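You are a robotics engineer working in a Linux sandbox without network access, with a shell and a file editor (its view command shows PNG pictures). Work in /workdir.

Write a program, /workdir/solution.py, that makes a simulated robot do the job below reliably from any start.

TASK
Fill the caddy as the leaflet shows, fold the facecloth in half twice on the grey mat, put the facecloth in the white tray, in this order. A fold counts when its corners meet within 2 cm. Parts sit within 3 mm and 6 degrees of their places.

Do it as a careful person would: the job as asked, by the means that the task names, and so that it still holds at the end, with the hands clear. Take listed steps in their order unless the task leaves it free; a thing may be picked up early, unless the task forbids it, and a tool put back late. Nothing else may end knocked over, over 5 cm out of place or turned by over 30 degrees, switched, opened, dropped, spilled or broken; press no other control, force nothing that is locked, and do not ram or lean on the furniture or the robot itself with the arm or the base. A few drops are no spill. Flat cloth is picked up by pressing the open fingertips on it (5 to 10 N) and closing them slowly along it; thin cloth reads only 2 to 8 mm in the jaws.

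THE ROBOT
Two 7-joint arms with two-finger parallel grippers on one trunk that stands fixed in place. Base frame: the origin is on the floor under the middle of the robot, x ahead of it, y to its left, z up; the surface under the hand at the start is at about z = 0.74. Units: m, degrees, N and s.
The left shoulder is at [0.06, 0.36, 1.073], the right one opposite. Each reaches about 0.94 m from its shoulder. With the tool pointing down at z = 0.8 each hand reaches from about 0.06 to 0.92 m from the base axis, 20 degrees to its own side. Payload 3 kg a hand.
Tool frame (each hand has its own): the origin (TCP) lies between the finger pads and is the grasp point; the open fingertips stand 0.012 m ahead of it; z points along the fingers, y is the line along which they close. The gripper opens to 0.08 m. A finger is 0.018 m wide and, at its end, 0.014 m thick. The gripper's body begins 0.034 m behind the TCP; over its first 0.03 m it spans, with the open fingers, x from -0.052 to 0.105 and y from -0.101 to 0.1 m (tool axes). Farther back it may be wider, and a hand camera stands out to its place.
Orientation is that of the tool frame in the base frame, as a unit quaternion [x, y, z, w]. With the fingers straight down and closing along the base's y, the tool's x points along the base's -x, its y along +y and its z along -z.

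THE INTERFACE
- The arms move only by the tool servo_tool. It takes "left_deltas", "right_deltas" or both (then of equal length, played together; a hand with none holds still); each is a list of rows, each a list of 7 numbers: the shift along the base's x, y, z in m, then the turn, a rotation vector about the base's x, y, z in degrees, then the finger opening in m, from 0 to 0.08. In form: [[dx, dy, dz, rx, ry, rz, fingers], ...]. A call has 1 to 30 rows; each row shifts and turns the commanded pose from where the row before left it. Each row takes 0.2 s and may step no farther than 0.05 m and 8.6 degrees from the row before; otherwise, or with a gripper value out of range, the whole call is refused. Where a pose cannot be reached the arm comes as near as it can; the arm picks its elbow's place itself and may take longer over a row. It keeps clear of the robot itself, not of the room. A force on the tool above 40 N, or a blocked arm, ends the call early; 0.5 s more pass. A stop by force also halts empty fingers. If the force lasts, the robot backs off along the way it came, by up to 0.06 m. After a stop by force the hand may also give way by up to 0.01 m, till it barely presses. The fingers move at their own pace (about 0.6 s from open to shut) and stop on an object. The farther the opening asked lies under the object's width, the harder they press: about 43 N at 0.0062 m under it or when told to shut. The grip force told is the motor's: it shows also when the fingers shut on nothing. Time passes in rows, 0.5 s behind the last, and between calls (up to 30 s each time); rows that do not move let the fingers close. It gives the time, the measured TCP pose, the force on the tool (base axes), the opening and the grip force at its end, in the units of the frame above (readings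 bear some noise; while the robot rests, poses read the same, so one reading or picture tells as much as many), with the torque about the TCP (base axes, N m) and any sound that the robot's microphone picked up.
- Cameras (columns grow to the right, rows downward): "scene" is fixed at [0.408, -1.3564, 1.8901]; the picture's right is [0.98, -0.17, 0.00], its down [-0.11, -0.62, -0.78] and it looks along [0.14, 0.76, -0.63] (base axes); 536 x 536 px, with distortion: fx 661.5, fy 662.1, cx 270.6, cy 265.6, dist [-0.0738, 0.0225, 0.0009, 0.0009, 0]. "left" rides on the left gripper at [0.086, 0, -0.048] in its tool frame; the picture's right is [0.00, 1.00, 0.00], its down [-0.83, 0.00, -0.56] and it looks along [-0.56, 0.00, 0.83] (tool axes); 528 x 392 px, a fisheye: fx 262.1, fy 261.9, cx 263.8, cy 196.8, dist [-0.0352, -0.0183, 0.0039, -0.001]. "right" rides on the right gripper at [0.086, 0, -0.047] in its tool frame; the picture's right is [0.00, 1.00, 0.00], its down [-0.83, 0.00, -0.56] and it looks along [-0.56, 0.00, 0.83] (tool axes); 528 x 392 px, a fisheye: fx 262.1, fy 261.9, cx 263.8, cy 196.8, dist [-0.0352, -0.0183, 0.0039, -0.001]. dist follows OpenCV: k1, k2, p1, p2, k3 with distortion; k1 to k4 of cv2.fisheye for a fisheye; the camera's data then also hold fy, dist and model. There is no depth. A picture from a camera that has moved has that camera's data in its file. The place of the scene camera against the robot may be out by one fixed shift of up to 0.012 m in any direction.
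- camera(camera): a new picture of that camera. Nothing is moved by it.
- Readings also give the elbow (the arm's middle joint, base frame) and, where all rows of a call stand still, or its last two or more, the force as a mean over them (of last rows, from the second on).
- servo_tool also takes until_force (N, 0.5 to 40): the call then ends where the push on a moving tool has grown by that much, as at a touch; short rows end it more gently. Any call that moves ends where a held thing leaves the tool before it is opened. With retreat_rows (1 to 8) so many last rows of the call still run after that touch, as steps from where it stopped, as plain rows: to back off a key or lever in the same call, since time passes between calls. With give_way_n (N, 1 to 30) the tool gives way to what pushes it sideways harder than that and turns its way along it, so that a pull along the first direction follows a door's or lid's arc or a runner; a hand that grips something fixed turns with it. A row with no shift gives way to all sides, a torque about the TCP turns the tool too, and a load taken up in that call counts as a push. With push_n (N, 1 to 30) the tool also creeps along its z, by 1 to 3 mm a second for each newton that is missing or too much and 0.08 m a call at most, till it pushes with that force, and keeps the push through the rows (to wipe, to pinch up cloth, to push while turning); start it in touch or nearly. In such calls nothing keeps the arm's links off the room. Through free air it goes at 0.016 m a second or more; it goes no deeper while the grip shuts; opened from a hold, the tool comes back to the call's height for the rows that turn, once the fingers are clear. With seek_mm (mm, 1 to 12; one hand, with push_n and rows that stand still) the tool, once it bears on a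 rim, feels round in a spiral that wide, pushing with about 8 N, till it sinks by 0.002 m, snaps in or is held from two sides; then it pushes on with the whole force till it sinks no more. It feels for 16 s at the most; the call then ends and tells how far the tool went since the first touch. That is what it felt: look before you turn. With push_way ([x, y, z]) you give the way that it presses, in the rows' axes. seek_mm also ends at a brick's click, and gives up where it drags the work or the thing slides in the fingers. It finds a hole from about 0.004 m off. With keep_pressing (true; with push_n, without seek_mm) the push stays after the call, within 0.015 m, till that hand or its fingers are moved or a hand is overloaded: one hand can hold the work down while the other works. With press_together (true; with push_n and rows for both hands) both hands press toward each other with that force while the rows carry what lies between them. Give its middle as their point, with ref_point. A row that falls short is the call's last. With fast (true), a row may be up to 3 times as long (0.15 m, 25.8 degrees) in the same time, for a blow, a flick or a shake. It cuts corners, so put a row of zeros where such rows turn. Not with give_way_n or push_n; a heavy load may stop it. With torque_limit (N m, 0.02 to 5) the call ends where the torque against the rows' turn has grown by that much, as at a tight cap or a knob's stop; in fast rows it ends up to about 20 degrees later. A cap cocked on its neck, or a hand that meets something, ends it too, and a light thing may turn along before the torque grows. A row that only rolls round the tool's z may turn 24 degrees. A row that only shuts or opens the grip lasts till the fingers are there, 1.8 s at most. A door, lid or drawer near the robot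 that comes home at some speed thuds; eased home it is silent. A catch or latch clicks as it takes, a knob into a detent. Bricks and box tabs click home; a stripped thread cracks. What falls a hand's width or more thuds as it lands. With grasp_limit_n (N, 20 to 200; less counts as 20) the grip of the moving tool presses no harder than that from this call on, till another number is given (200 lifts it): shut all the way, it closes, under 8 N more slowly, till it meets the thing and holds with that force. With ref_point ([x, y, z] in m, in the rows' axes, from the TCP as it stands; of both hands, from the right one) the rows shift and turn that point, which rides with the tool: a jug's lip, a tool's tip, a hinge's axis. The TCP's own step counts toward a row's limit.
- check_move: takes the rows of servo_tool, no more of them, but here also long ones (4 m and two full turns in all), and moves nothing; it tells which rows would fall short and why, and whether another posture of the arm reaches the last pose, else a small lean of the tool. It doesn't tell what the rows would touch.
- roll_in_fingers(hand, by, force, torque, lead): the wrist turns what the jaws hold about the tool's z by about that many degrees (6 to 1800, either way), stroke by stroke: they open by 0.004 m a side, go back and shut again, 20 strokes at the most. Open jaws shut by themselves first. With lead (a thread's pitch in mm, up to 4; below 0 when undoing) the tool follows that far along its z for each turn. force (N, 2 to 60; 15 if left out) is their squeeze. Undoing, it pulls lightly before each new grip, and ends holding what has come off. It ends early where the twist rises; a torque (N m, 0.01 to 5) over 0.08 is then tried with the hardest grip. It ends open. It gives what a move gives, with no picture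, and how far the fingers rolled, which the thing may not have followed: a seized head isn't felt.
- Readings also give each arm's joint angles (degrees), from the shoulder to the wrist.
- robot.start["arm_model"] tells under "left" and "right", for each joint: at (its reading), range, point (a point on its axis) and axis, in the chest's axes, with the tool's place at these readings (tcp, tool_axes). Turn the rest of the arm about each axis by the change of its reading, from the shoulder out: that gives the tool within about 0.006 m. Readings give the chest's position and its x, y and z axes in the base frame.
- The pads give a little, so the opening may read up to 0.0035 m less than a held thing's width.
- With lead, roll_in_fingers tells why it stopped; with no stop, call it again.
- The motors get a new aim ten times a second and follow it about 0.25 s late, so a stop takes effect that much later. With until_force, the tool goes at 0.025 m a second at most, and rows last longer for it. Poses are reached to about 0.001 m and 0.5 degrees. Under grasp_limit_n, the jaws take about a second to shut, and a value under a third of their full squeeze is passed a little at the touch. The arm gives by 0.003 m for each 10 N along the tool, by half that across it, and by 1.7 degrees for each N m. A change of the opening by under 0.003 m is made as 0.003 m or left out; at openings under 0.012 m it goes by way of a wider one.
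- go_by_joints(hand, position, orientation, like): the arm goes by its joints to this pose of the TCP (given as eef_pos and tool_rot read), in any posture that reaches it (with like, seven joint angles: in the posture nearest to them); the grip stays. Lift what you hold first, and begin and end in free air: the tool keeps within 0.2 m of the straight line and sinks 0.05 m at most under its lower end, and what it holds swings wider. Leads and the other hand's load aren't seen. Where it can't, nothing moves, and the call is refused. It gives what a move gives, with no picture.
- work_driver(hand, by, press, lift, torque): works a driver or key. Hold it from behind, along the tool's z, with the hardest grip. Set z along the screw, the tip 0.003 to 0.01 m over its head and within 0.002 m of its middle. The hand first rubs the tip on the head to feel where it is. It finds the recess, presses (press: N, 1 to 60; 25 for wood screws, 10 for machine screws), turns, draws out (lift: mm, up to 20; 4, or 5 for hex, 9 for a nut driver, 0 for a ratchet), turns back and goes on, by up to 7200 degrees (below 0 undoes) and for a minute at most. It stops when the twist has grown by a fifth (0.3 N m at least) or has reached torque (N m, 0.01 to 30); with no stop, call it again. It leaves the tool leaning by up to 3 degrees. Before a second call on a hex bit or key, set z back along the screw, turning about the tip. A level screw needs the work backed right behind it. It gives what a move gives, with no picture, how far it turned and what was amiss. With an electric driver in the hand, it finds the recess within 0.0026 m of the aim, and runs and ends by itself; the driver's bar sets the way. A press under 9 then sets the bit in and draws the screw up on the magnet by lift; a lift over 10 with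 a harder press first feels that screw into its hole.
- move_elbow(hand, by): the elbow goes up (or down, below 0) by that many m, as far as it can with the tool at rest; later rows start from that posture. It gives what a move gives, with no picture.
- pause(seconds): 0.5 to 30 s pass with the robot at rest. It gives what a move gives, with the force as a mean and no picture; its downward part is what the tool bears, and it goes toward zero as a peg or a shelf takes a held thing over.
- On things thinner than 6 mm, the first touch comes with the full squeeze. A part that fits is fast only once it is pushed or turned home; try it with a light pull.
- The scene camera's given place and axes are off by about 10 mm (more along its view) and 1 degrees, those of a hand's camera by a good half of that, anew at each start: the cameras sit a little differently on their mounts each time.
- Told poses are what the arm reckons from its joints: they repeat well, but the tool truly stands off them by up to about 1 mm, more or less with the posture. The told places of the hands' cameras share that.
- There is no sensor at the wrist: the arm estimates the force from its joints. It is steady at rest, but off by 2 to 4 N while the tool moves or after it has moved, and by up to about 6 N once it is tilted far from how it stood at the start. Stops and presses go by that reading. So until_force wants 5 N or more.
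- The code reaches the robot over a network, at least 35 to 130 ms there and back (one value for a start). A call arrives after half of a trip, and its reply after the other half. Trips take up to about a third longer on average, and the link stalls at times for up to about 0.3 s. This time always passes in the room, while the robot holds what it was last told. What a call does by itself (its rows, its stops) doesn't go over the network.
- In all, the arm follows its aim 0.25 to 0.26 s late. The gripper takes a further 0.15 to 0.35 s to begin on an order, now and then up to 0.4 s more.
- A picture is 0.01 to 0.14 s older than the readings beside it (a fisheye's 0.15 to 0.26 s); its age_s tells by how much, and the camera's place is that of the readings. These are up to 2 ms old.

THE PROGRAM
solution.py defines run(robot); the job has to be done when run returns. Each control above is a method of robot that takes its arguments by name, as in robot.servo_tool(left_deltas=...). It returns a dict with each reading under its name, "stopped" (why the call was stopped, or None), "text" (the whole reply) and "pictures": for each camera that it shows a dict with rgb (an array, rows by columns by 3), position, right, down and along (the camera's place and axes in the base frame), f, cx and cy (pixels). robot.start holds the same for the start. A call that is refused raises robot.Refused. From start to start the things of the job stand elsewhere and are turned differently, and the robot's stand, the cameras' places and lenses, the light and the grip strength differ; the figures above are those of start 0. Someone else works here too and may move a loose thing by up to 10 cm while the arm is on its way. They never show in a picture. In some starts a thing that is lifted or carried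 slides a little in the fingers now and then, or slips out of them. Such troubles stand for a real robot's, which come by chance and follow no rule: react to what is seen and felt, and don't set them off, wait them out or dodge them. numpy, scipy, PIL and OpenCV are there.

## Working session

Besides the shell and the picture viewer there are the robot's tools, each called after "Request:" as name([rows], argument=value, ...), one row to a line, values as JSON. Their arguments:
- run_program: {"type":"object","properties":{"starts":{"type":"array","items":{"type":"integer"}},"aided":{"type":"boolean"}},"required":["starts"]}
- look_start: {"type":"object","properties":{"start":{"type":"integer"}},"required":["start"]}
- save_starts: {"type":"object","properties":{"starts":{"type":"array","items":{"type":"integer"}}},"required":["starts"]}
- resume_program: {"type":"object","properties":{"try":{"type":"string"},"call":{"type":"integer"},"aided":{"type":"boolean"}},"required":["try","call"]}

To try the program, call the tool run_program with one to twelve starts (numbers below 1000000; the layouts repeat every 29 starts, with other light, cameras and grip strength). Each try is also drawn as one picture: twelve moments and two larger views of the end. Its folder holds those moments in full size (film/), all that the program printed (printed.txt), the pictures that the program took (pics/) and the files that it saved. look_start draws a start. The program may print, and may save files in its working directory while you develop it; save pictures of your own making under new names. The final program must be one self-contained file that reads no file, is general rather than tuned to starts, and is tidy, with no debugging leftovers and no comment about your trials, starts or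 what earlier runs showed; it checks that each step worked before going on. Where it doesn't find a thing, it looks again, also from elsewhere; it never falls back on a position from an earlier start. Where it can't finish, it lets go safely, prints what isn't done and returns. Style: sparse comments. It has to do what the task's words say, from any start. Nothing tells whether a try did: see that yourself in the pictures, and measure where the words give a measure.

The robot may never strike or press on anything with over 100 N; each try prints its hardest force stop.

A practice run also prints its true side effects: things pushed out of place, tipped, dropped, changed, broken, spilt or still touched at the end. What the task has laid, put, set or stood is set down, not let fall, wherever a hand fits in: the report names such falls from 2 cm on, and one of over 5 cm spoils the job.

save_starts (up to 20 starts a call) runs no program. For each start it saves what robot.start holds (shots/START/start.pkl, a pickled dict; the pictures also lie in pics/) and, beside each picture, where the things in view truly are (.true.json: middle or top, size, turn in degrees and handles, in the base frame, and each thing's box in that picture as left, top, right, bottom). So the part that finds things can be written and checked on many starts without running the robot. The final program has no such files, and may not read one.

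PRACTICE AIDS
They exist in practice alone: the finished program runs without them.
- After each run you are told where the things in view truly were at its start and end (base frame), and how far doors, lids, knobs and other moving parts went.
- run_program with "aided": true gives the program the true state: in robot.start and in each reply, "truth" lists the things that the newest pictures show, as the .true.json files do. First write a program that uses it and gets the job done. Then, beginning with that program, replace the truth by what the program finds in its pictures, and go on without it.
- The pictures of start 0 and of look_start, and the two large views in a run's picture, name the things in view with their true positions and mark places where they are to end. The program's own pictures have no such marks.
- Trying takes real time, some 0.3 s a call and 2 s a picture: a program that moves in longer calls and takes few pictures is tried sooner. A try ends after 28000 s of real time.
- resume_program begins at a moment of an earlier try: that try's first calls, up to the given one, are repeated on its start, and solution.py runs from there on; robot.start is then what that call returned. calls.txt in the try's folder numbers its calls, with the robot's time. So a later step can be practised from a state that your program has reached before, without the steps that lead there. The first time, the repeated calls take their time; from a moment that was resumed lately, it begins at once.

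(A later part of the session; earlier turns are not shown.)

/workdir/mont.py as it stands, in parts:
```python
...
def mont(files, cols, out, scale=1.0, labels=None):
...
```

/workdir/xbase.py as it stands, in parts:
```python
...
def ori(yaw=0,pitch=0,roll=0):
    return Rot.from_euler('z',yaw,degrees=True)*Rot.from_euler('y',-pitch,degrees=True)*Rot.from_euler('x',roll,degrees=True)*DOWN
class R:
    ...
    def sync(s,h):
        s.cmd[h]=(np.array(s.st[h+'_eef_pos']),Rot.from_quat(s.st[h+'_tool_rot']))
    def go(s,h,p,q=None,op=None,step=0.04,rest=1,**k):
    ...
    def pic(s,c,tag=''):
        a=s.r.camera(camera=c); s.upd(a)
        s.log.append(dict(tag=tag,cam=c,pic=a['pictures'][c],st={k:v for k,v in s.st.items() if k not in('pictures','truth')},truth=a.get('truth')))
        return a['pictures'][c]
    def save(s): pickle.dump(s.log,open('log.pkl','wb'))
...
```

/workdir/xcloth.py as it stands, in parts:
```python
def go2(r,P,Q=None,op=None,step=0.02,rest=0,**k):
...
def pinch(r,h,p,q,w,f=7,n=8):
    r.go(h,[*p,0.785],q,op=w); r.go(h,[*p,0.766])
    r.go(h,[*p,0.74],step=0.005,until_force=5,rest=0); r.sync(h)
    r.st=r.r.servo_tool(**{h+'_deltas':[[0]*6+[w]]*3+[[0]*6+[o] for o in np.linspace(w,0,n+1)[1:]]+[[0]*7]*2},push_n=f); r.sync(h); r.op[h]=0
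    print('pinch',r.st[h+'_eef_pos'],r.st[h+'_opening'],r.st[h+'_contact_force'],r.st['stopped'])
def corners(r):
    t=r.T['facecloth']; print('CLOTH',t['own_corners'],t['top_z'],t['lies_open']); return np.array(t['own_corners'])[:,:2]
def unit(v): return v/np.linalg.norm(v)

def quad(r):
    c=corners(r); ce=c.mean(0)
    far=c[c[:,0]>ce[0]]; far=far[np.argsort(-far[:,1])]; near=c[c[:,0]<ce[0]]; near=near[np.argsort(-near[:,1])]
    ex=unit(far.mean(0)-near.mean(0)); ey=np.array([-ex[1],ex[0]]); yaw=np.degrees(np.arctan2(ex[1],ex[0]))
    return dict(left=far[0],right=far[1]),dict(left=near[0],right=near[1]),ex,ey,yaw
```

View /workdir/v/a.png

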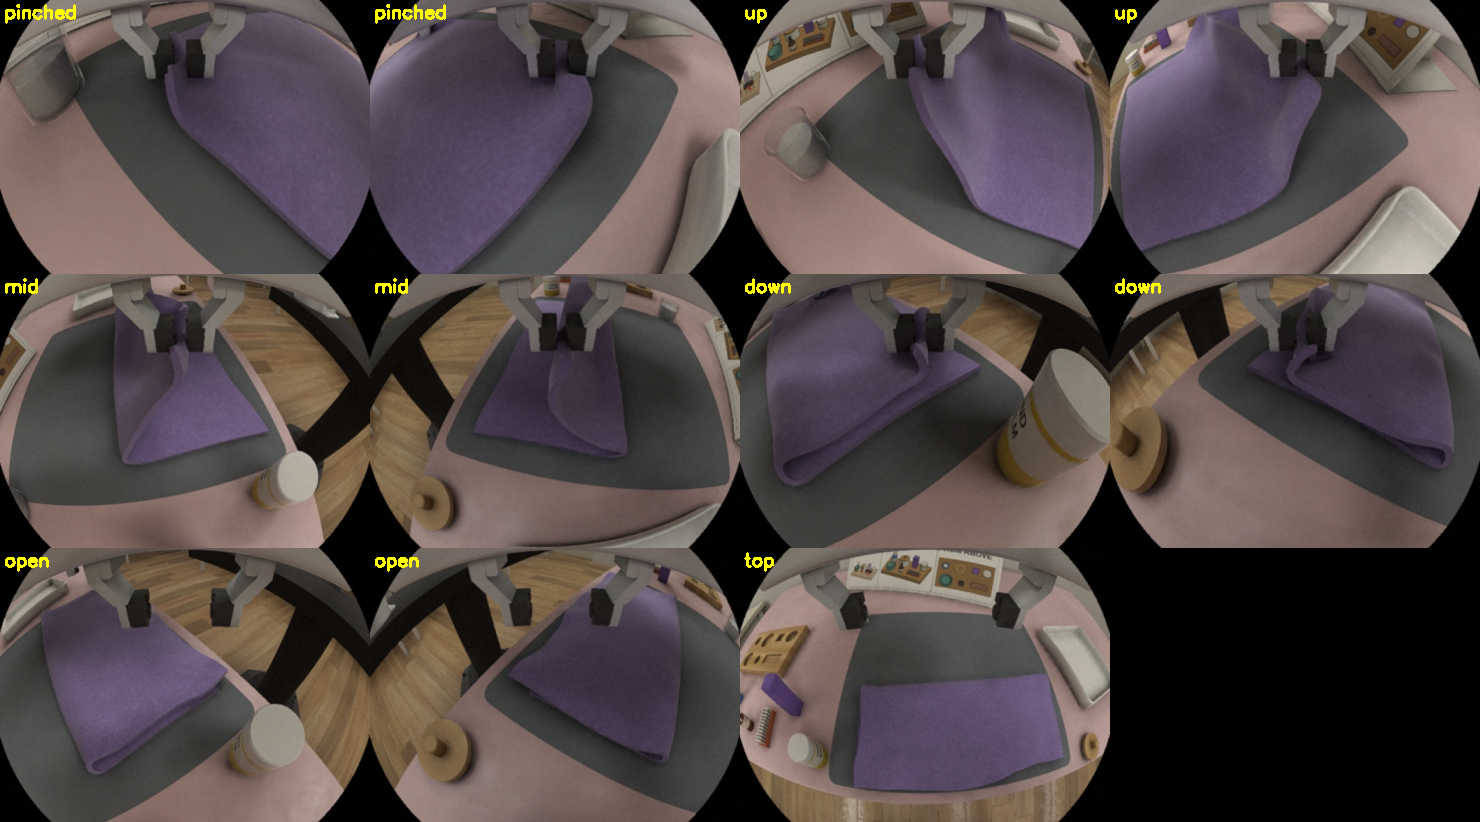

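```bash
cd /workdir; cat >> xcloth.py <<'E'
def fold1(r,short=0.021):
    a,w=0.024,0.045
    S={'left':-1,'right':1}; G={}
    for h in S:
        far,near,ex,ey,yaw=quad(r); G[h]=far[h]-ex*a+S[h]*ey*a
        pinch(r,h,G[h],ori(yaw+45*S[h],5),w); r.pic(h,'pinched')
    far,near,ex,ey,yaw=quad(r)
    E={h:near[h]+ex*(a+short)+S[h]*ey*(a+0.002) for h in S}
    z0=0.757
    def path(h,ts): return [[*(G[h]+(E[h]-G[h])*(1-np.cos(t))/2+S[h]*ey*0.008*np.sin(t)**.5),z0+0.10*np.sin(t)] for t in np.radians(ts)]
    def turn(h,ts): return [ori(yaw+S[h]*(45+np.clip(t-20,0,140)*(0.6 if h=='left' else 0.55)),5) for t in ts]
    ts=[5,15,30,45,60,75,90,105,120,135,150,162,172]
    go2(r,{h:path(h,ts) for h in G},{h:turn(h,ts) for h in G},rest=2)
    go2(r,{h:[r.cmd[h][0]] for h in G},op=0.035,rest=3)
    go2(r,{h:[r.cmd[h][0]+[0,0,0.06]] for h in G},rest=2)
    r.go('left',[0.5,0.35,0.95],ori(0)); r.go('right',[0.62,r.T['facecloth']['centre'][1],0.92],ori(0),op=0.08,rest=2); r.pic('right','top1'); c=corners(r)
    print('GAP1',np.round((c[[3,2]]-c[[0,1]])*1000).tolist())
def gaps(r,tag):
    c=corners(r); print(tag,np.round((c[1:]-c[0])*1000).tolist(),'max',round(1000*max(np.linalg.norm(a-b) for a in c for b in c)),r.T['facecloth']['lies_open'],r.T['facecloth']['top_z'])
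E
cat xbase.py xcloth.py > solution.py; cat >> solution.py <<'E'
def run(robot):
    r=R(robot); k=int(round(r.T['manicure caddy']['centre'][1]*1000)); print(k)
    w,ins,f={282:(.045,.008,7),332:(.06,.008,7),342:(.045,.02,9)}.get(k,(.06,.015,9) if k>400 else (.05,0.003,9) if k>335 else (.07,.008,9))
    print('VAR',w,ins,f)
    fold1(r)
    c=corners(r); A=(c[0]+c[3])/2; B=(c[1]+c[2])/2; ey=unit(A-B); ex=np.array([ey[1],-ey[0]]); yaw=np.degrees(np.arctan2(ex[1],ex[0]))
    h='right'
    G=A+ex*0.068-ey*(ins+w/2)
    pinch(r,h,G,ori(yaw),w,f); r.pic(h,'pinched2')
    c=corners(r); B=(c[1]+c[2])/2; E=B+ex*0.068+ey*(ins+w/2+0.02)
    def path(ts): return [[*(G+(E-G)*(1-np.cos(t))/2),0.76+0.10*np.sin(t)] for t in np.radians(ts)]
    for ts in ([5,15,30,45],[60,75,90,105,120],[135,150,162,170]):
        go2(r,{h:path(ts)},rest=2); r.pic(h,'f2'); corners(r)
    r.go(h,r.cmd[h][0],op=0.045,rest=3); r.go(h,r.cmd[h][0]+[0,0,0.06],step=.02)
    r.go(h,[0.64,E[1]+0.02,0.87],op=0.08,rest=2); r.pic(h,'top2'); gaps(r,'GAP2')
    r.save()
E
cat > showm.py <<'E'
import sys,pickle,cv2,glob; from mont import mont
ims=[];lab=[]
for d in sorted(glob.glob(f'runs/{int(sys.argv[1]):03d}*')):
    try: L=pickle.load(open(d+'/log.pkl','rb'))
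    except Exception: continue
    for l in L:
        if any(t in l['tag'] for t in sys.argv[4:]):
            ims.append(cv2.rotate(l['pic']['rgb'][...,::-1].copy(),cv2.ROTATE_180) if l['cam']!='scene' else l['pic']['rgb'][72:464,4:532,::-1].copy()); lab.append(d.split('start')[-1]+' '+l['tag'])
mont(ims,int(sys.argv[2]),'v/a.png',float(sys.argv[3]),lab)
E
# keep the replies short: print to a file only
sed -i '1a import builtins\ndef print(*a): builtins.print(*a,file=open("out.txt","a"))' solution.py xbase.py
```

```text
(no output)
```

Request:
run_program(starts=[22,25,0,2,21], aided=true)

```text
start 22: the program ran to its end; ended at 70 s after 31 calls; force stops 0; side effects: none; picture: runs/011_start22/film.png
truly, at the start (base frame, m): manicure caddy middle [0.803, 0.282, 0.752], turned -98.0 degrees; hand mist bottle middle [0.568, 0.454, 0.783], turned 142.0 degrees; cotton pad jar middle [0.655, 0.304, 0.765], turned -156.0 degrees; buffer block middle [0.655, 0.514, 0.782], turned -157.0 degrees; hand balm tub middle [0.666, 0.158, 0.766], turned -46.0 degrees; finger bowl middle [0.646, 0.396, 0.757], turned 168.0 degrees; cuticle oil dropper middle [0.577, 0.355, 0.775], turned -82.0 degrees; scrubbing brush middle [0.562, 0.15, 0.752], turned 62.0 degrees; wooden jar lid middle [0.593, -0.258, 0.753], turned 34.0 degrees; facecloth middle [0.671, -0.061, 0.743], its own corners [[0.518, 0.089, 0.743], [0.531, -0.212, 0.743], [0.815, -0.205, 0.743], [0.801, 0.095, 0.744]], 100% lying open; grey mat top [0.695, -0.06, 0.74], turned -90.0 degrees; tray top [0.832, -0.376, 0.744], turned -127.0 degrees
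truly, at the end (base frame, m): manicure caddy middle [0.803, 0.282, 0.752], turned -98.0 degrees; hand mist bottle middle [0.568, 0.454, 0.783], turned 142.0 degrees; cotton pad jar middle [0.655, 0.304, 0.765], turned -156.0 degrees; buffer block middle [0.655, 0.514, 0.782], turned -157.0 degrees; hand balm tub middle [0.666, 0.158, 0.766], turned -46.0 degrees; finger bowl middle [0.646, 0.396, 0.757], turned 168.0 degrees; cuticle oil dropper middle [0.577, 0.355, 0.775], turned -82.0 degrees; scrubbing brush middle [0.562, 0.15, 0.752], turned 62.0 degrees; wooden jar lid middle [0.593, -0.258, 0.753], turned 34.0 degrees; facecloth middle [0.614, -0.13, 0.753], its own corners [[0.549, -0.195, 0.761], [0.552, -0.193, 0.743], [0.545, -0.198, 0.749], [0.554, -0.218, 0.754]], 27% lying open; grey mat top [0.695, -0.06, 0.74], turned -90.0 degrees; tray top [0.832, -0.376, 0.744], turned -127.0 degrees; white tray middle [0.832, -0.376, 0.755], turned -127.0 degrees; manicure leaflet middle [1.018, 0.112, 0.873], turned -87.0 degrees

start 25: the program ran to its end; ended at 58 s after 31 calls; force stops 0; side effects: none; picture: runs/011_start25/film.png
truly, at the start (base frame, m): manicure caddy middle [0.776, 0.332, 0.752], turned -97.0 degrees; hand mist bottle middle [0.64, 0.391, 0.783], turned 154.0 degrees; cotton pad jar middle [0.832, 0.083, 0.765], turned 73.0 degrees; buffer block middle [0.632, 0.154, 0.782], turned 178.0 degrees; hand balm tub middle [0.56, 0.09, 0.766], turned -67.0 degrees; finger bowl middle [0.567, 0.406, 0.757], turned 118.0 degrees; cuticle oil dropper middle [0.582, 0.29, 0.775], turned 141.0 degrees; scrubbing brush middle [0.586, 0.219, 0.752], turned -179.0 degrees; wooden jar lid middle [0.539, -0.348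, 0.753], turned -177.0 degrees; facecloth middle [0.675, -0.118, 0.743], its own corners [[0.522, 0.032, 0.743], [0.535, -0.269, 0.743], [0.819, -0.262, 0.743], [0.805, 0.038, 0.744]], 100% lying open; grey mat top [0.695, -0.11, 0.74], turned -90.0 degrees; tray top [0.731, -0.43, 0.744], turned -77.0 degrees; white tray middle [0.731, -0.43, 0.755], turned -77.0 degrees
truly, at the end (base frame, m): manicure caddy middle [0.776, 0.332, 0.752], turned -97.0 degrees; hand mist bottle middle [0.64, 0.391, 0.783], turned 154.0 degrees; cotton pad jar middle [0.834, 0.082, 0.765], turned 73.0 degrees; buffer block middle [0.632, 0.154, 0.782], turned 178.0 degrees; hand balm tub middle [0.56, 0.09, 0.766], turned -67.0 degrees; finger bowl middle [0.567, 0.406, 0.757], turned 118.0 degrees; cuticle oil dropper middle [0.582, 0.29, 0.775], turned 141.0 degrees; scrubbing brush middle [0.586, 0.219, 0.752], turned -179.0 degrees; wooden jar lid middle [0.539, -0.348, 0.753], turned -177.0 degrees; facecloth middle [0.714, -0.152, 0.749], its own corners [[0.699, -0.025, 0.743], [0.564, -0.245, 0.743], [0.841, -0.217, 0.743], [0.83, -0.145, 0.756]], 57% lying open; grey mat top [0.695, -0.11, 0.74], turned -90.0 degrees; tray top [0.731, -0.43, 0.744], turned -77.0 degrees; white tray middle [0.731, -0.43, 0.755], turned -77.0 degrees; manicure leaflet middle [1.044, -0.058, 0.873], turned -108.0 degrees

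start 0: the program ran to its end; ended at 61 s after 31 calls; force stops 0; side effects: none; picture: runs/011_start0/film.png
truly, at the start (base frame, m): manicure caddy middle [0.792, 0.342, 0.752], turned 83.0 degrees; hand mist bottle middle [0.736, 0.498, 0.783], turned 88.0 degrees; cotton pad jar middle [0.603, 0.276, 0.765], turned -163.0 degrees; buffer block middle [0.83, 0.144, 0.782], turned -1.0 degrees; hand balm tub middle [0.605, 0.152, 0.766], turned -49.0 degrees; finger bowl middle [0.561, 0.355, 0.757], turned -81.0 degrees; cuticle oil dropper middle [0.676, 0.507, 0.775], turned 61.0 degrees; scrubbing brush middle [0.7, 0.133, 0.752], turned 173.0 degrees; wooden jar lid middle [0.529, -0.31, 0.753], turned 125.0 degrees; facecloth middle [0.693, -0.086, 0.743], its own corners [[0.53, 0.054, 0.743], [0.563, -0.246, 0.743], [0.845, -0.221, 0.743], [0.813, 0.078, 0.744]], 100% lying open; grey mat top [0.695, -0.06, 0.74], turned -90.0 degrees; tray top [0.736, -0.393, 0.744], turned -90.0 degrees; white tray middle [0.736, -0.393, 0.755], turned -90.0 degrees
truly, at the end (base frame, m): manicure caddy middle [0.792, 0.342, 0.752], turned 83.0 degrees; hand mist bottle middle [0.736, 0.498, 0.783], turned 88.0 degrees; buffer block middle [0.834, 0.148, 0.782], turned 1.0 degrees; cuticle oil dropper middle [0.676, 0.507, 0.775], turned 61.0 degrees; scrubbing brush middle [0.7, 0.133, 0.752], turned 173.0 degrees; wooden jar lid middle [0.529, -0.31, 0.753], turned 125.0 degrees; facecloth middle [0.667, -0.148, 0.755], its own corners [[0.653, 0.006, 0.743], [0.608, -0.247, 0.743], [0.61, -0.199, 0.776], [0.773, -0.185, 0.76]], 39% lying open; grey mat top [0.695, -0.06, 0.74], turned -90.0 degrees; tray top [0.736, -0.393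, 0.744], turned -90.0 degrees; white tray middle [0.736, -0.393, 0.755], turned -90.0 degrees; manicure leaflet middle [1.023, -0.044, 0.873], turned -76.0 degrees

start 2: the program ran to its end; ended at 59 s after 31 calls; force stops 0; side effects: none; picture: runs/011_start2/film.png
truly, at the start (base frame, m): manicure caddy middle [0.775, 0.412, 0.752], turned 62.0 degrees; hand mist bottle middle [0.627, 0.426, 0.783], turned 10.0 degrees; cotton pad jar middle [0.586, 0.359, 0.765], turned -5.0 degrees; buffer block middle [0.601, 0.509, 0.782], turned 55.0 degrees; hand balm tub middle [0.724, 0.191, 0.766], turned -52.0 degrees; finger bowl middle [0.562, 0.438, 0.757], turned -94.0 degrees; cuticle oil dropper middle [0.627, 0.201, 0.775], turned 122.0 degrees; scrubbing brush middle [0.555, 0.226, 0.752], turned -67.0 degrees; wooden jar lid middle [0.563, -0.333, 0.753], turned -173.0 degrees; facecloth middle [0.698, -0.026, 0.743], its own corners [[0.56, 0.138, 0.743], [0.544, -0.163, 0.743], [0.827, -0.184, 0.743], [0.843, 0.117, 0.744]], 100% lying open; grey mat top [0.695, -0.01, 0.74], turned -90.0 degrees; tray top [0.72, -0.344, 0.744], turned -88.0 degrees; white tray middle [0.72, -0.344, 0.755], turned -88.0 degrees
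truly, at the end (base frame, m): manicure caddy middle [0.775, 0.412, 0.752], turned 62.0 degrees; hand mist bottle middle [0.627, 0.426, 0.783], turned 10.0 degrees; cotton pad jar middle [0.586, 0.359, 0.765], turned -5.0 degrees; buffer block middle [0.601, 0.509, 0.782], turned 55.0 degrees; hand balm tub middle [0.724, 0.191, 0.766], turned -52.0 degrees; finger bowl middle [0.562, 0.438, 0.757], turned -94.0 degrees; cuticle oil dropper middle [0.627, 0.201, 0.775], turned 122.0 degrees; scrubbing brush middle [0.555, 0.226, 0.752], turned -67.0 degrees; wooden jar lid middle [0.563, -0.333, 0.753], turned -173.0 degrees; facecloth middle [0.713, -0.012, 0.743], its own corners [[0.571, 0.145, 0.743], [0.568, -0.157, 0.743], [0.85, -0.157, 0.743], [0.847, 0.136, 0.744]], 100% lying open; grey mat top [0.695, -0.01, 0.74], turned -90.0 degrees; tray top [0.72, -0.344, 0.744], turned -88.0 degrees; white tray middle [0.72, -0.344, 0.755], turned -88.0 degrees

start 21: the program ran to its end; ended at 67 s after 31 calls; force stops 0; side effects: none; picture: runs/011_start21/film.png
truly, at the start (base frame, m): manicure caddy middle [0.806, 0.32, 0.752], turned -99.0 degrees; hand mist bottle middle [0.563, 0.36, 0.783], turned 103.0 degrees; cotton pad jar middle [0.687, 0.5, 0.765], turned -40.0 degrees; buffer block middle [0.649, 0.417, 0.782], turned -33.0 degrees; hand balm tub middle [0.652, 0.201, 0.766], turned 165.0 degrees; finger bowl middle [0.56, 0.437, 0.757], turned 159.0 degrees; cuticle oil dropper middle [0.667, 0.256, 0.775], turned 149.0 degrees; scrubbing brush middle [0.666, 0.36, 0.752], turned 4.0 degrees; wooden jar lid middle [0.56, -0.293, 0.753], turned 117.0 degrees; facecloth middle [0.706, 0.012, 0.743], its own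 corners [[0.557, 0.166, 0.743], [0.561, -0.135, 0.743], [0.845, -0.137, 0.743], [0.841, 0.164, 0.744]], 100% lying open; grey mat top [0.695, -0.01, 0.74], turned -90.0 degrees; tray top [0.741, -0.296, 0.744], turned -89.0 degrees; white tray middle [0.741, -0.296, 0.755], turned -89.0 degrees
truly, at the end (base frame, m): manicure caddy middle [0.806, 0.32, 0.752], turned -99.0 degrees; hand mist bottle middle [0.563, 0.36, 0.783], turned 103.0 degrees; cotton pad jar middle [0.687, 0.5, 0.765], turned -40.0 degrees; buffer block middle [0.649, 0.417, 0.782], turned -33.0 degrees; hand balm tub middle [0.652, 0.201, 0.766], turned 165.0 degrees; finger bowl middle [0.56, 0.437, 0.757], turned 159.0 degrees; cuticle oil dropper middle [0.667, 0.256, 0.775], turned 149.0 degrees; scrubbing brush middle [0.666, 0.36, 0.752], turned 4.0 degrees; wooden jar lid middle [0.56, -0.293, 0.753], turned 117.0 degrees; facecloth middle [0.663, -0.008, 0.761], its own corners [[0.608, 0.045, 0.777], [0.611, -0.101, 0.743], [0.675, -0.061, 0.757], [0.709, 0.029, 0.775]], 21% lying open; grey mat top [0.695, -0.01, 0.74], turned -90.0 degrees; tray top [0.741, -0.296, 0.744], turned -89.0 degrees; white tray middle [0.741, -0.296, 0.755], turned -89.0 degrees; manicure leaflet middle [1.036, 0.026, 0.873], turned -88.0 degrees
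```

```bash
cd /workdir; grep -E "VAR|GAP|pinch|STOP" runs/011*/out.txt | cut -c10-150; python3 showm.py 11 6 0.55 top1 pinched2 f2 top2
```

```text
start0/out.txt:VAR 0.045 0.02 9
start0/out.txt:pinch [0.7951, 0.0502, 0.7705] 0.0 [-0.7, -0.7, 7.0] None
start0/out.txt:pinch [0.8192, -0.1985, 0.7569] 0.0032 [-2.6, 0.6, 6.8] None
start0/out.txt:GAP1 [[261.0, -99.0], [9.0, 43.0]]
start0/out.txt:pinch [0.7369, -0.0681, 0.7565] 0.004 [-1.1, 1.6, 8.5] None
start0/out.txt:GAP2 [[-45.0, -253.0], [-43.0, -205.0], [120.0, -191.0]] max 257 0.39 0.79
start2/out.txt:VAR 0.06 0.015 9
start2/out.txt:pinch [0.8175, 0.0942, 0.7558] 0.0067 [-0.1, 0.7, 7.1] None
start2/out.txt:pinch [0.8149, -0.1438, 0.7562] 0.0056 [-0.3, 0.5, 7.4] None
start2/out.txt:STOP stopped in row 6 (right hand): the held thing left the tool; the commanded pose is now the measured one
start2/out.txt:GAP1 [[276.0, -9.0], [283.0, 2.0]]
start2/out.txt:pinch [0.7404, 0.0687, 0.7994] 0.0375 [0.0, -0.5, 0.2] None
start2/out.txt:GAP2 [[-3.0, -302.0], [279.0, -302.0], [276.0, -9.0]] max 411 1.0 0.746
start21/out.txt:VAR 0.07 0.008 9
start21/out.txt:pinch [0.8168, 0.139, 0.7562] 0.0066 [-0.2, -0.7, 7.8] None
start21/out.txt:pinch [0.8292, -0.098, 0.756] 0.0058 [-0.3, 2.6, 5.7] None
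start21/out.txt:STOP stopped in row 22 (right hand): the held thing left the tool; the commanded pose is now the measured one
start21/out.txt:GAP1 [[76.0, -24.0], [71.0, 43.0]]
start21/out.txt:pinch [0.6798, 0.1263, 0.7586] 0.01 [-0.4, 1.0, 8.8] None
start21/out.txt:GAP2 [[3.0, -146.0], [67.0, -106.0], [101.0, -16.0]] max 163 0.21 0.797
start22/out.txt:VAR 0.045 0.008 7
start22/out.txt:pinch [0.7777, 0.0694, 0.757] 0.0062 [-0.3, 0.4, 7.2] None
start22/out.txt:pinch [0.7979, -0.1666, 0.7561] 0.0062 [-3.7, -1.4, 6.9] None
start22/out.txt:GAP1 [[-1.0, -14.0], [-7.0, -6.0]]
start22/out.txt:pinch [0.6083, 0.0563, 0.7588] 0.0089 [-1.5, -0.3, 6.5] None
start22/out.txt:GAP2 [[3.0, 2.0], [-4.0, -3.0], [5.0, -23.0]] max 25 0.27 0.775
start25/out.txt:VAR 0.06 0.008 7
start25/out.txt:pinch [0.7825, 0.0125, 0.7566] 0.0042 [-0.5, 0.7, 7.3] None
start25/out.txt:pinch [0.8037, -0.223, 0.7571] 0.0062 [-1.3, 1.4, 7.8] None
start25/out.txt:STOP stopped in row 4 (right hand): the held thing left the tool; the commanded pose is now the measured one
start25/out.txt:GAP1 [[275.0, 5.0], [278.0, 19.0]]
start25/out.txt:pinch [0.7475, 0.0077, 0.7568] 0.011 [-1.0, -1.9, 6.8] None
start25/out.txt:GAP2 [[-135.0, -220.0], [142.0, -192.0], [131.0, -120.0]] max 284 0.57 0.78
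```

View /workdir/v/a.png

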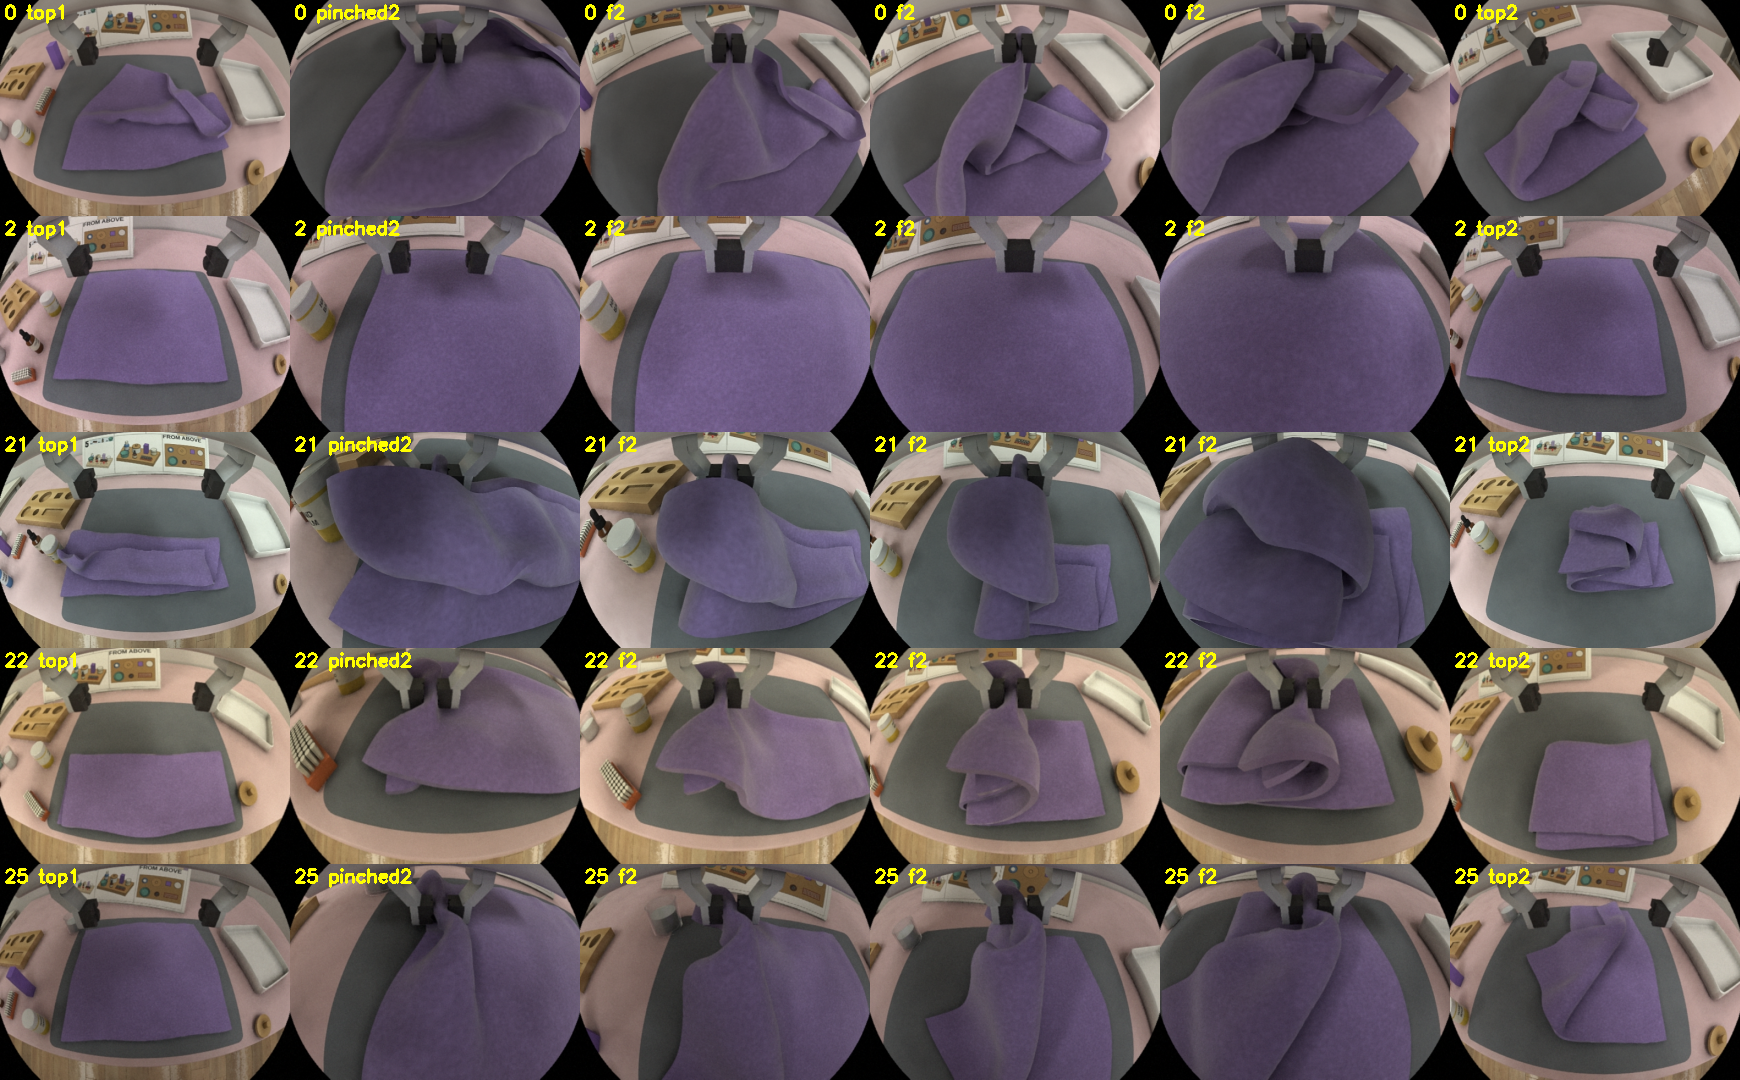

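```bash
cd /workdir; cat >> xcloth.py <<'E'
def pinch2(r,h,p,q,w,f=7,n=8,shift=(0,0)):
    r.go(h,[*p,0.785],q,op=w); r.go(h,[*p,0.764])
    r.go(h,[*p,0.74],step=0.005,until_force=5,rest=0); r.sync(h); o0=r.st[h+'_opening']
    s=np.array(shift)/n; rows=[[0]*6+[w]]*3+[[0]*6+[o] for o in np.linspace(w,0,n+1)[1:]]+[[0]*7]*3
    rows=[list(x) for x in rows]
    for i in range(n): rows[4+i][0:2]=s
    r.st=r.r.servo_tool(**{h+'_deltas':rows},push_n=f); r.sync(h); r.op[h]=0
    print('pinch',h,o0,r.st[h+'_eef_pos'],r.st[h+'_opening'],r.st[h+'_grip_force'],r.st[h+'_contact_force'],r.st['stopped'])
E
cat xbase.py xcloth.py > solution.py; cat >> solution.py <<'E'
def run(robot):
    r=R(robot); S={'left':-1,'right':1}
    k=int(round(r.T['manicure caddy']['centre'][1]*1000))
    V=[(.045,.012,1,7),(.06,.012,1,7),(.06,.012,.5,9),(.045,.012,0,7),(.05,.022,1,9),(.06,.012,0,7)]
    if k==332: V=V[2:]+V[:2]
    if k>400: V=V[::-1]
    for w,ins,sh,f in V:
        print('VAR',w,ins,sh,f)
        for h in S:
            far,near,ex,ey,yaw=quad(r); d=unit(-ex+S[h]*ey)
            pinch2(r,h,far[h]+d*(ins+w/2),ori(yaw+45*S[h],8),w,f,shift=d*sh*w/2); r.pic(h,f'pinched {w} {sh}')
        go2(r,{h:[r.cmd[h][0]+[*(S[h]*ey*0.008-ex*0.012),0.03]] for h in S},step=0.01,rest=2)
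        F=[]
        for i in range(14):
            if min(r.st[h+'_opening'] for h in S)<0.001: break
            go2(r,{h:[r.cmd[h][0]-[*(S[h]*ey*0.003),0]] for h in S},rest=2)
            F.append(round((r.st['right_contact_force'][1]-r.st['left_contact_force'][1])/2,1))
            if F[-1]>14: break
        print('PULL',F,[r.st[h+'_opening'] for h in S])
        go2(r,{h:[np.r_[r.cmd[h][0][:2],0.766]] for h in S},rest=1)
        go2(r,{h:[r.cmd[h][0]] for h in S},op=0.045,rest=3)
        go2(r,{h:[np.r_[r.cmd[h][0][:2],0.83]] for h in S},rest=2); r.pic('right','after'); r.save()
E
```

```text
(no output)
```

Request:
run_program(starts=[22,25,2], aided=true)

```text
start 22: the program ran to its end; ended at 254 s after 158 calls; force stops 0; side effects: none; picture: runs/012_start22/film.png
truly, at the start (base frame, m): manicure caddy middle [0.803, 0.282, 0.752], turned -98.0 degrees; hand mist bottle middle [0.568, 0.454, 0.783], turned 142.0 degrees; cotton pad jar middle [0.655, 0.304, 0.765], turned -156.0 degrees; buffer block middle [0.655, 0.514, 0.782], turned -157.0 degrees; hand balm tub middle [0.666, 0.158, 0.766], turned -46.0 degrees; finger bowl middle [0.646, 0.396, 0.757], turned 168.0 degrees; cuticle oil dropper middle [0.577, 0.355, 0.775], turned -82.0 degrees; scrubbing brush middle [0.562, 0.15, 0.752], turned 62.0 degrees; wooden jar lid middle [0.593, -0.258, 0.753], turned 34.0 degrees; facecloth middle [0.671, -0.061, 0.743], its own corners [[0.518, 0.089, 0.743], [0.531, -0.212, 0.743], [0.815, -0.205, 0.743], [0.801, 0.095, 0.744]], 100% lying open; grey mat top [0.695, -0.06, 0.74], turned -90.0 degrees; tray top [0.832, -0.376, 0.744], turned -127.0 degrees
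truly, at the end (base frame, m): manicure caddy middle [0.803, 0.282, 0.752], turned -98.0 degrees; hand mist bottle middle [0.568, 0.454, 0.783], turned 142.0 degrees; cotton pad jar middle [0.655, 0.304, 0.765], turned -156.0 degrees; buffer block middle [0.655, 0.514, 0.782], turned -157.0 degrees; hand balm tub middle [0.666, 0.158, 0.766], turned -46.0 degrees; finger bowl middle [0.646, 0.396, 0.757], turned 168.0 degrees; cuticle oil dropper middle [0.577, 0.355, 0.775], turned -82.0 degrees; scrubbing brush middle [0.562, 0.15, 0.752], turned 62.0 degrees; wooden jar lid middle [0.593, -0.258, 0.753], turned 34.0 degrees; facecloth middle [0.7, -0.037, 0.743], its own corners [[0.544, 0.107, 0.743], [0.572, -0.192, 0.743], [0.842, -0.165, 0.743], [0.81, 0.117, 0.752]], 99% lying open; grey mat top [0.695, -0.06, 0.74], turned -90.0 degrees; white tray middle [0.832, -0.376, 0.755], turned -127.0 degrees; manicure leaflet middle [1.018, 0.112, 0.873], turned -87.0 degrees

start 25: the program ran to its end; ended at 154 s after 104 calls; force stops 0; side effects: none; picture: runs/012_start25/film.png
truly, at the start (base frame, m): manicure caddy middle [0.776, 0.332, 0.752], turned -97.0 degrees; hand mist bottle middle [0.64, 0.391, 0.783], turned 154.0 degrees; cotton pad jar middle [0.832, 0.083, 0.765], turned 73.0 degrees; buffer block middle [0.632, 0.154, 0.782], turned 178.0 degrees; hand balm tub middle [0.56, 0.09, 0.766], turned -67.0 degrees; finger bowl middle [0.567, 0.406, 0.757], turned 118.0 degrees; cuticle oil dropper middle [0.582, 0.29, 0.775], turned 141.0 degrees; scrubbing brush middle [0.586, 0.219, 0.752], turned -179.0 degrees; wooden jar lid middle [0.539, -0.348, 0.753], turned -177.0 degrees; facecloth middle [0.675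, -0.118, 0.743], its own corners [[0.522, 0.032, 0.743], [0.535, -0.269, 0.743], [0.819, -0.262, 0.743], [0.805, 0.038, 0.744]], 100% lying open; grey mat top [0.695, -0.11, 0.74], turned -90.0 degrees; tray top [0.731, -0.43, 0.744], turned -77.0 degrees; white tray middle [0.731, -0.43, 0.755], turned -77.0 degrees
truly, at the end (base frame, m): manicure caddy middle [0.776, 0.332, 0.752], turned -97.0 degrees; hand mist bottle middle [0.64, 0.391, 0.783], turned 154.0 degrees; cotton pad jar middle [0.827, 0.075, 0.765], turned 76.0 degrees; buffer block middle [0.632, 0.154, 0.782], turned 178.0 degrees; hand balm tub middle [0.56, 0.09, 0.766], turned -67.0 degrees; finger bowl middle [0.567, 0.406, 0.757], turned 118.0 degrees; cuticle oil dropper middle [0.582, 0.29, 0.775], turned 141.0 degrees; scrubbing brush middle [0.586, 0.219, 0.752], turned -179.0 degrees; wooden jar lid middle [0.539, -0.348, 0.753], turned -177.0 degrees; facecloth middle [0.713, -0.156, 0.743], its own corners [[0.574, 0.006, 0.743], [0.565, -0.293, 0.743], [0.838, -0.299, 0.747], [0.848, -0.013, 0.747]], 100% lying open; grey mat top [0.695, -0.11, 0.74], turned -90.0 degrees; white tray middle [0.731, -0.43, 0.755], turned -77.0 degrees; manicure leaflet middle [1.044, -0.058, 0.873], turned -108.0 degrees

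start 2: the program ran to its end; ended at 205 s after 133 calls; force stops 0; side effects: none; picture: runs/012_start2/film.png
truly, at the start (base frame, m): manicure caddy middle [0.775, 0.412, 0.752], turned 62.0 degrees; hand mist bottle middle [0.627, 0.426, 0.783], turned 10.0 degrees; cotton pad jar middle [0.586, 0.359, 0.765], turned -5.0 degrees; buffer block middle [0.601, 0.509, 0.782], turned 55.0 degrees; hand balm tub middle [0.724, 0.191, 0.766], turned -52.0 degrees; finger bowl middle [0.562, 0.438, 0.757], turned -94.0 degrees; cuticle oil dropper middle [0.627, 0.201, 0.775], turned 122.0 degrees; scrubbing brush middle [0.555, 0.226, 0.752], turned -67.0 degrees; wooden jar lid middle [0.563, -0.333, 0.753], turned -173.0 degrees; facecloth middle [0.698, -0.026, 0.743], its own corners [[0.56, 0.138, 0.743], [0.544, -0.163, 0.743], [0.827, -0.184, 0.743], [0.843, 0.117, 0.744]], 100% lying open; grey mat top [0.695, -0.01, 0.74], turned -90.0 degrees; tray top [0.72, -0.344, 0.744], turned -88.0 degrees; white tray middle [0.72, -0.344, 0.755], turned -88.0 degrees
truly, at the end (base frame, m): manicure caddy middle [0.775, 0.412, 0.752], turned 62.0 degrees; hand mist bottle middle [0.627, 0.426, 0.783], turned 10.0 degrees; cotton pad jar middle [0.586, 0.359, 0.765], turned -5.0 degrees; buffer block middle [0.601, 0.509, 0.782], turned 55.0 degrees; hand balm tub middle [0.724, 0.191, 0.766], turned -52.0 degrees; finger bowl middle [0.562, 0.438, 0.757], turned -94.0 degrees; cuticle oil dropper middle [0.627, 0.201, 0.775], turned 122.0 degrees; scrubbing brush middle [0.555, 0.226, 0.752], turned -67.0 degrees; wooden jar lid middle [0.563, -0.333, 0.753], turned -173.0 degrees; facecloth middle [0.72, -0.001, 0.745], its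 own corners [[0.594, 0.16, 0.743], [0.582, -0.14, 0.743], [0.801, -0.16, 0.744], [0.852, 0.13, 0.75]], 89% lying open; grey mat top [0.695, -0.01, 0.74], turned -90.0 degrees; tray top [0.72, -0.344, 0.744], turned -88.0 degrees; white tray middle [0.72, -0.344, 0.755], turned -88.0 degrees; manicure leaflet middle [1.013, 0.226, 0.873], turned -89.0 degrees
```

```bash
cd /workdir; grep -hE "VAR|PULL|pinch" runs/012*/out.txt | sed 's/\[0\.[78][0-9]*, -\?0\.[0-9]*, //' | cut -c1-110; python3 showm.py 12 12 0.28 pinched
```

```text
VAR 0.06 0.012 0 7
pinch left 0.0599 0.756] 0.0076 4.1 [-1.5, 1.4, 6.2] None
pinch right 0.0599 0.7563] 0.0084 5.4 [0.5, 2.2, 7.3] None
PULL [0.2, 1.1, 3.2, 4.8, 8.1, 10.6, 14.3] [0.005, 0.0042]
VAR 0.05 0.022 1 9
pinch left 0.0498 0.7561] 0.0048 36.6 [1.8, 2.7, 10.2] None
pinch right 0.0498 0.7564] 0.005 5.3 [2.5, -4.9, 9.5] None
PULL [] [0.0048, 0.0]
VAR 0.045 0.012 0 7
pinch left 0.0448 0.7561] 0.0064 6.4 [-0.3, -0.2, 7.6] None
pinch right 0.0451 0.7562] 0.007 4.1 [-2.2, 1.2, 6.3] None
PULL [] [0.0062, 0.0]
VAR 0.06 0.012 0.5 9
pinch left 0.0602 0.756] 0.005 34.0 [1.2, 4.2, 8.2] None
pinch right 0.0596 0.7562] 0.0048 35.7 [1.7, -2.6, 8.6] None
PULL [0.1, 0.4, 0.2, 1.8, 4.2, 7.2, 10.8, 13.3, 15.2] [0.005, 0.0053]
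VAR 0.06 0.012 1 7
pinch left 0.0599 0.756] 0.0073 3.6 [1.3, 2.5, 7.0] None
pinch right 0.0596 0.7562] 0.0076 4.2 [2.0, -3.2, 6.8] None
PULL [-0.8, -0.5, -0.8, -0.2, -0.2, 1.2, 3.2, 5.0, 6.9, 9.2, 11.0, 13.8, -1.1] [0.0, 0.0045]
VAR 0.045 0.012 1 7
pinch left 0.0451 0.7566] 0.0028 35.6 [0.3, 2.3, 5.6] None
pinch right 0.0445 0.7561] 0.0034 36.4 [2.3, -3.8, 6.9] None
PULL [-0.7, 0.0, -0.7, -0.7, -0.6, -1.1, -0.4, 0.0, 0.4, 1.7, 3.9, 2.1, 3.0, 4.8] [0.0028, 0.0028]
VAR 0.045 0.012 1 7
pinch left 0.0451 0.7575] 0.0062 3.5 [2.0, 1.1, 7.4] None
pinch right 0.0451 0.7564] 0.0043 25.0 [0.6, -4.1, 6.9] None
PULL [-1.1, -1.0, -1.0, -0.8, 0.2, 2.2, 3.8, 6.2, 8.1, 10.3, -1.1] [0.0, 0.0043]
VAR 0.06 0.012 1 7
pinch left 0.0599 0.7574] 0.0073 3.8 [2.2, 0.3, 6.4] None
pinch right 0.0597 0.7565] 0.0073 5.7 [0.2, -2.9, 6.4] None
PULL [-0.1, 0.0, 0.3, 0.6, 0.3, 0.8, 0.0, 0.6, 1.2, 3.1, 5.1, 6.4, 7.7, 9.2] [0.0076, 0.0084]
VAR 0.06 0.012 0.5 9
pinch left 0.0599 0.7571] 0.0076 15.7 [2.3, 2.1, 10.2] None
pinch right 0.0602 0.7564] 0.0073 4.8 [-0.7, -6.5, 7.4] None
PULL [-0.7, -0.3, 0.2, 1.0, 2.9, 4.9, 6.9, 10.1, 12.3, 12.8, 16.4] [0.0078, 0.0062]
VAR 0.045 0.012 0 7
pinch left 0.0446 0.7572] 0.007 4.7 [-1.3, -1.8, 7.7] None
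pinch right 0.0454 0.7565] 0.0062 4.5 [-1.6, -1.7, 6.6] None
PULL [-0.5, -0.2, 0.8, 3.5, 4.8, 6.5, 8.0, 7.1, -0.3, -0.3] [0.0065, 0.0]
VAR 0.05 0.022 1 9
pinch left 0.0497 0.7575] 0.0078 5.7 [1.2, 2.0, 8.4] None
pinch right 0.05 0.7565] 0.0067 3.2 [0.6, -4.8, 8.5] None
PULL [0.4, 0.5, 0.4, 0.2, -0.1, 0.2, 0.4, 0.8, 1.1, 0.6, 2.1, 4.0, 6.1, 9.0] [0.0084, 0.0027]
VAR 0.06 0.012 0 7
pinch left 0.0597 0.7572] 0.0084 4.4 [-1.4, -1.7, 6.5] None
pinch right 0.0602 0.756] 0.0078 6.2 [-3.4, 3.6, 7.8] None
PULL [1.4, 3.5, 4.8, 7.8, 5.1, 8.9, 11.5, 14.6] [0.0059, 0.0081]
VAR 0.06 0.012 0.5 9
pinch left 0.06 0.7562] 0.0068 3.8 [2.4, 2.7, 9.1] None
pinch right 0.06 0.7571] 0.0066 4.4 [1.1, -1.7, 9.0] None
PULL [-0.8, -0.3, 2.0, 3.0, 4.7, 5.3, 5.8, 6.6, 8.9, 10.3, 4.0, 3.6, 6.1, 8.6] [0.0028, 0.0072]
VAR 0.045 0.012 0 7
pinch left 0.0446 0.771] 0.0446 0.1 [1.1, -0.5, 0.0] None
pinch right 0.0444 0.7571] 0.007 3.9 [-1.2, 0.1, 7.2] None
PULL [] [0.0, 0.0064]
VAR 0.05 0.022 1 9
pinch left 0.0496 0.7811] 0.0496 0.0 [0.1, 0.6, 1.1] None
pinch right 0.0504 0.7576] 0.0068 3.8 [2.8, -3.0, 9.5] None
PULL [] [0.0, 0.0062]
VAR 0.06 0.012 0 7
pinch left 0.0604 0.7954] 0.0604 0.1 [-1.3, 0.1, 1.7] None
pinch right 0.0602 0.7576] 0.007 7.1 [0.0, 0.4, 7.9] None
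PULL [] [0.0, 0.0066]
VAR 0.045 0.012 1 7
pinch left 0.0452 0.8039] 0.0452 0.2 [0.1, 0.4, 0.7] None
pinch right 0.0446 0.7574] 0.0064 5.6 [1.1, -3.3, 6.1] None
PULL [] [0.0, 0.0042]
VAR 0.06 0.012 1 7
pinch left 0.06 0.8059] 0.06 0.1 [0.1, -0.2, 1.3] None
pinch right 0.0602 0.7574] 0.0076 4.2 [0.9, -2.3, 7.1] None
PULL [] [0.0, 0.0072]
```

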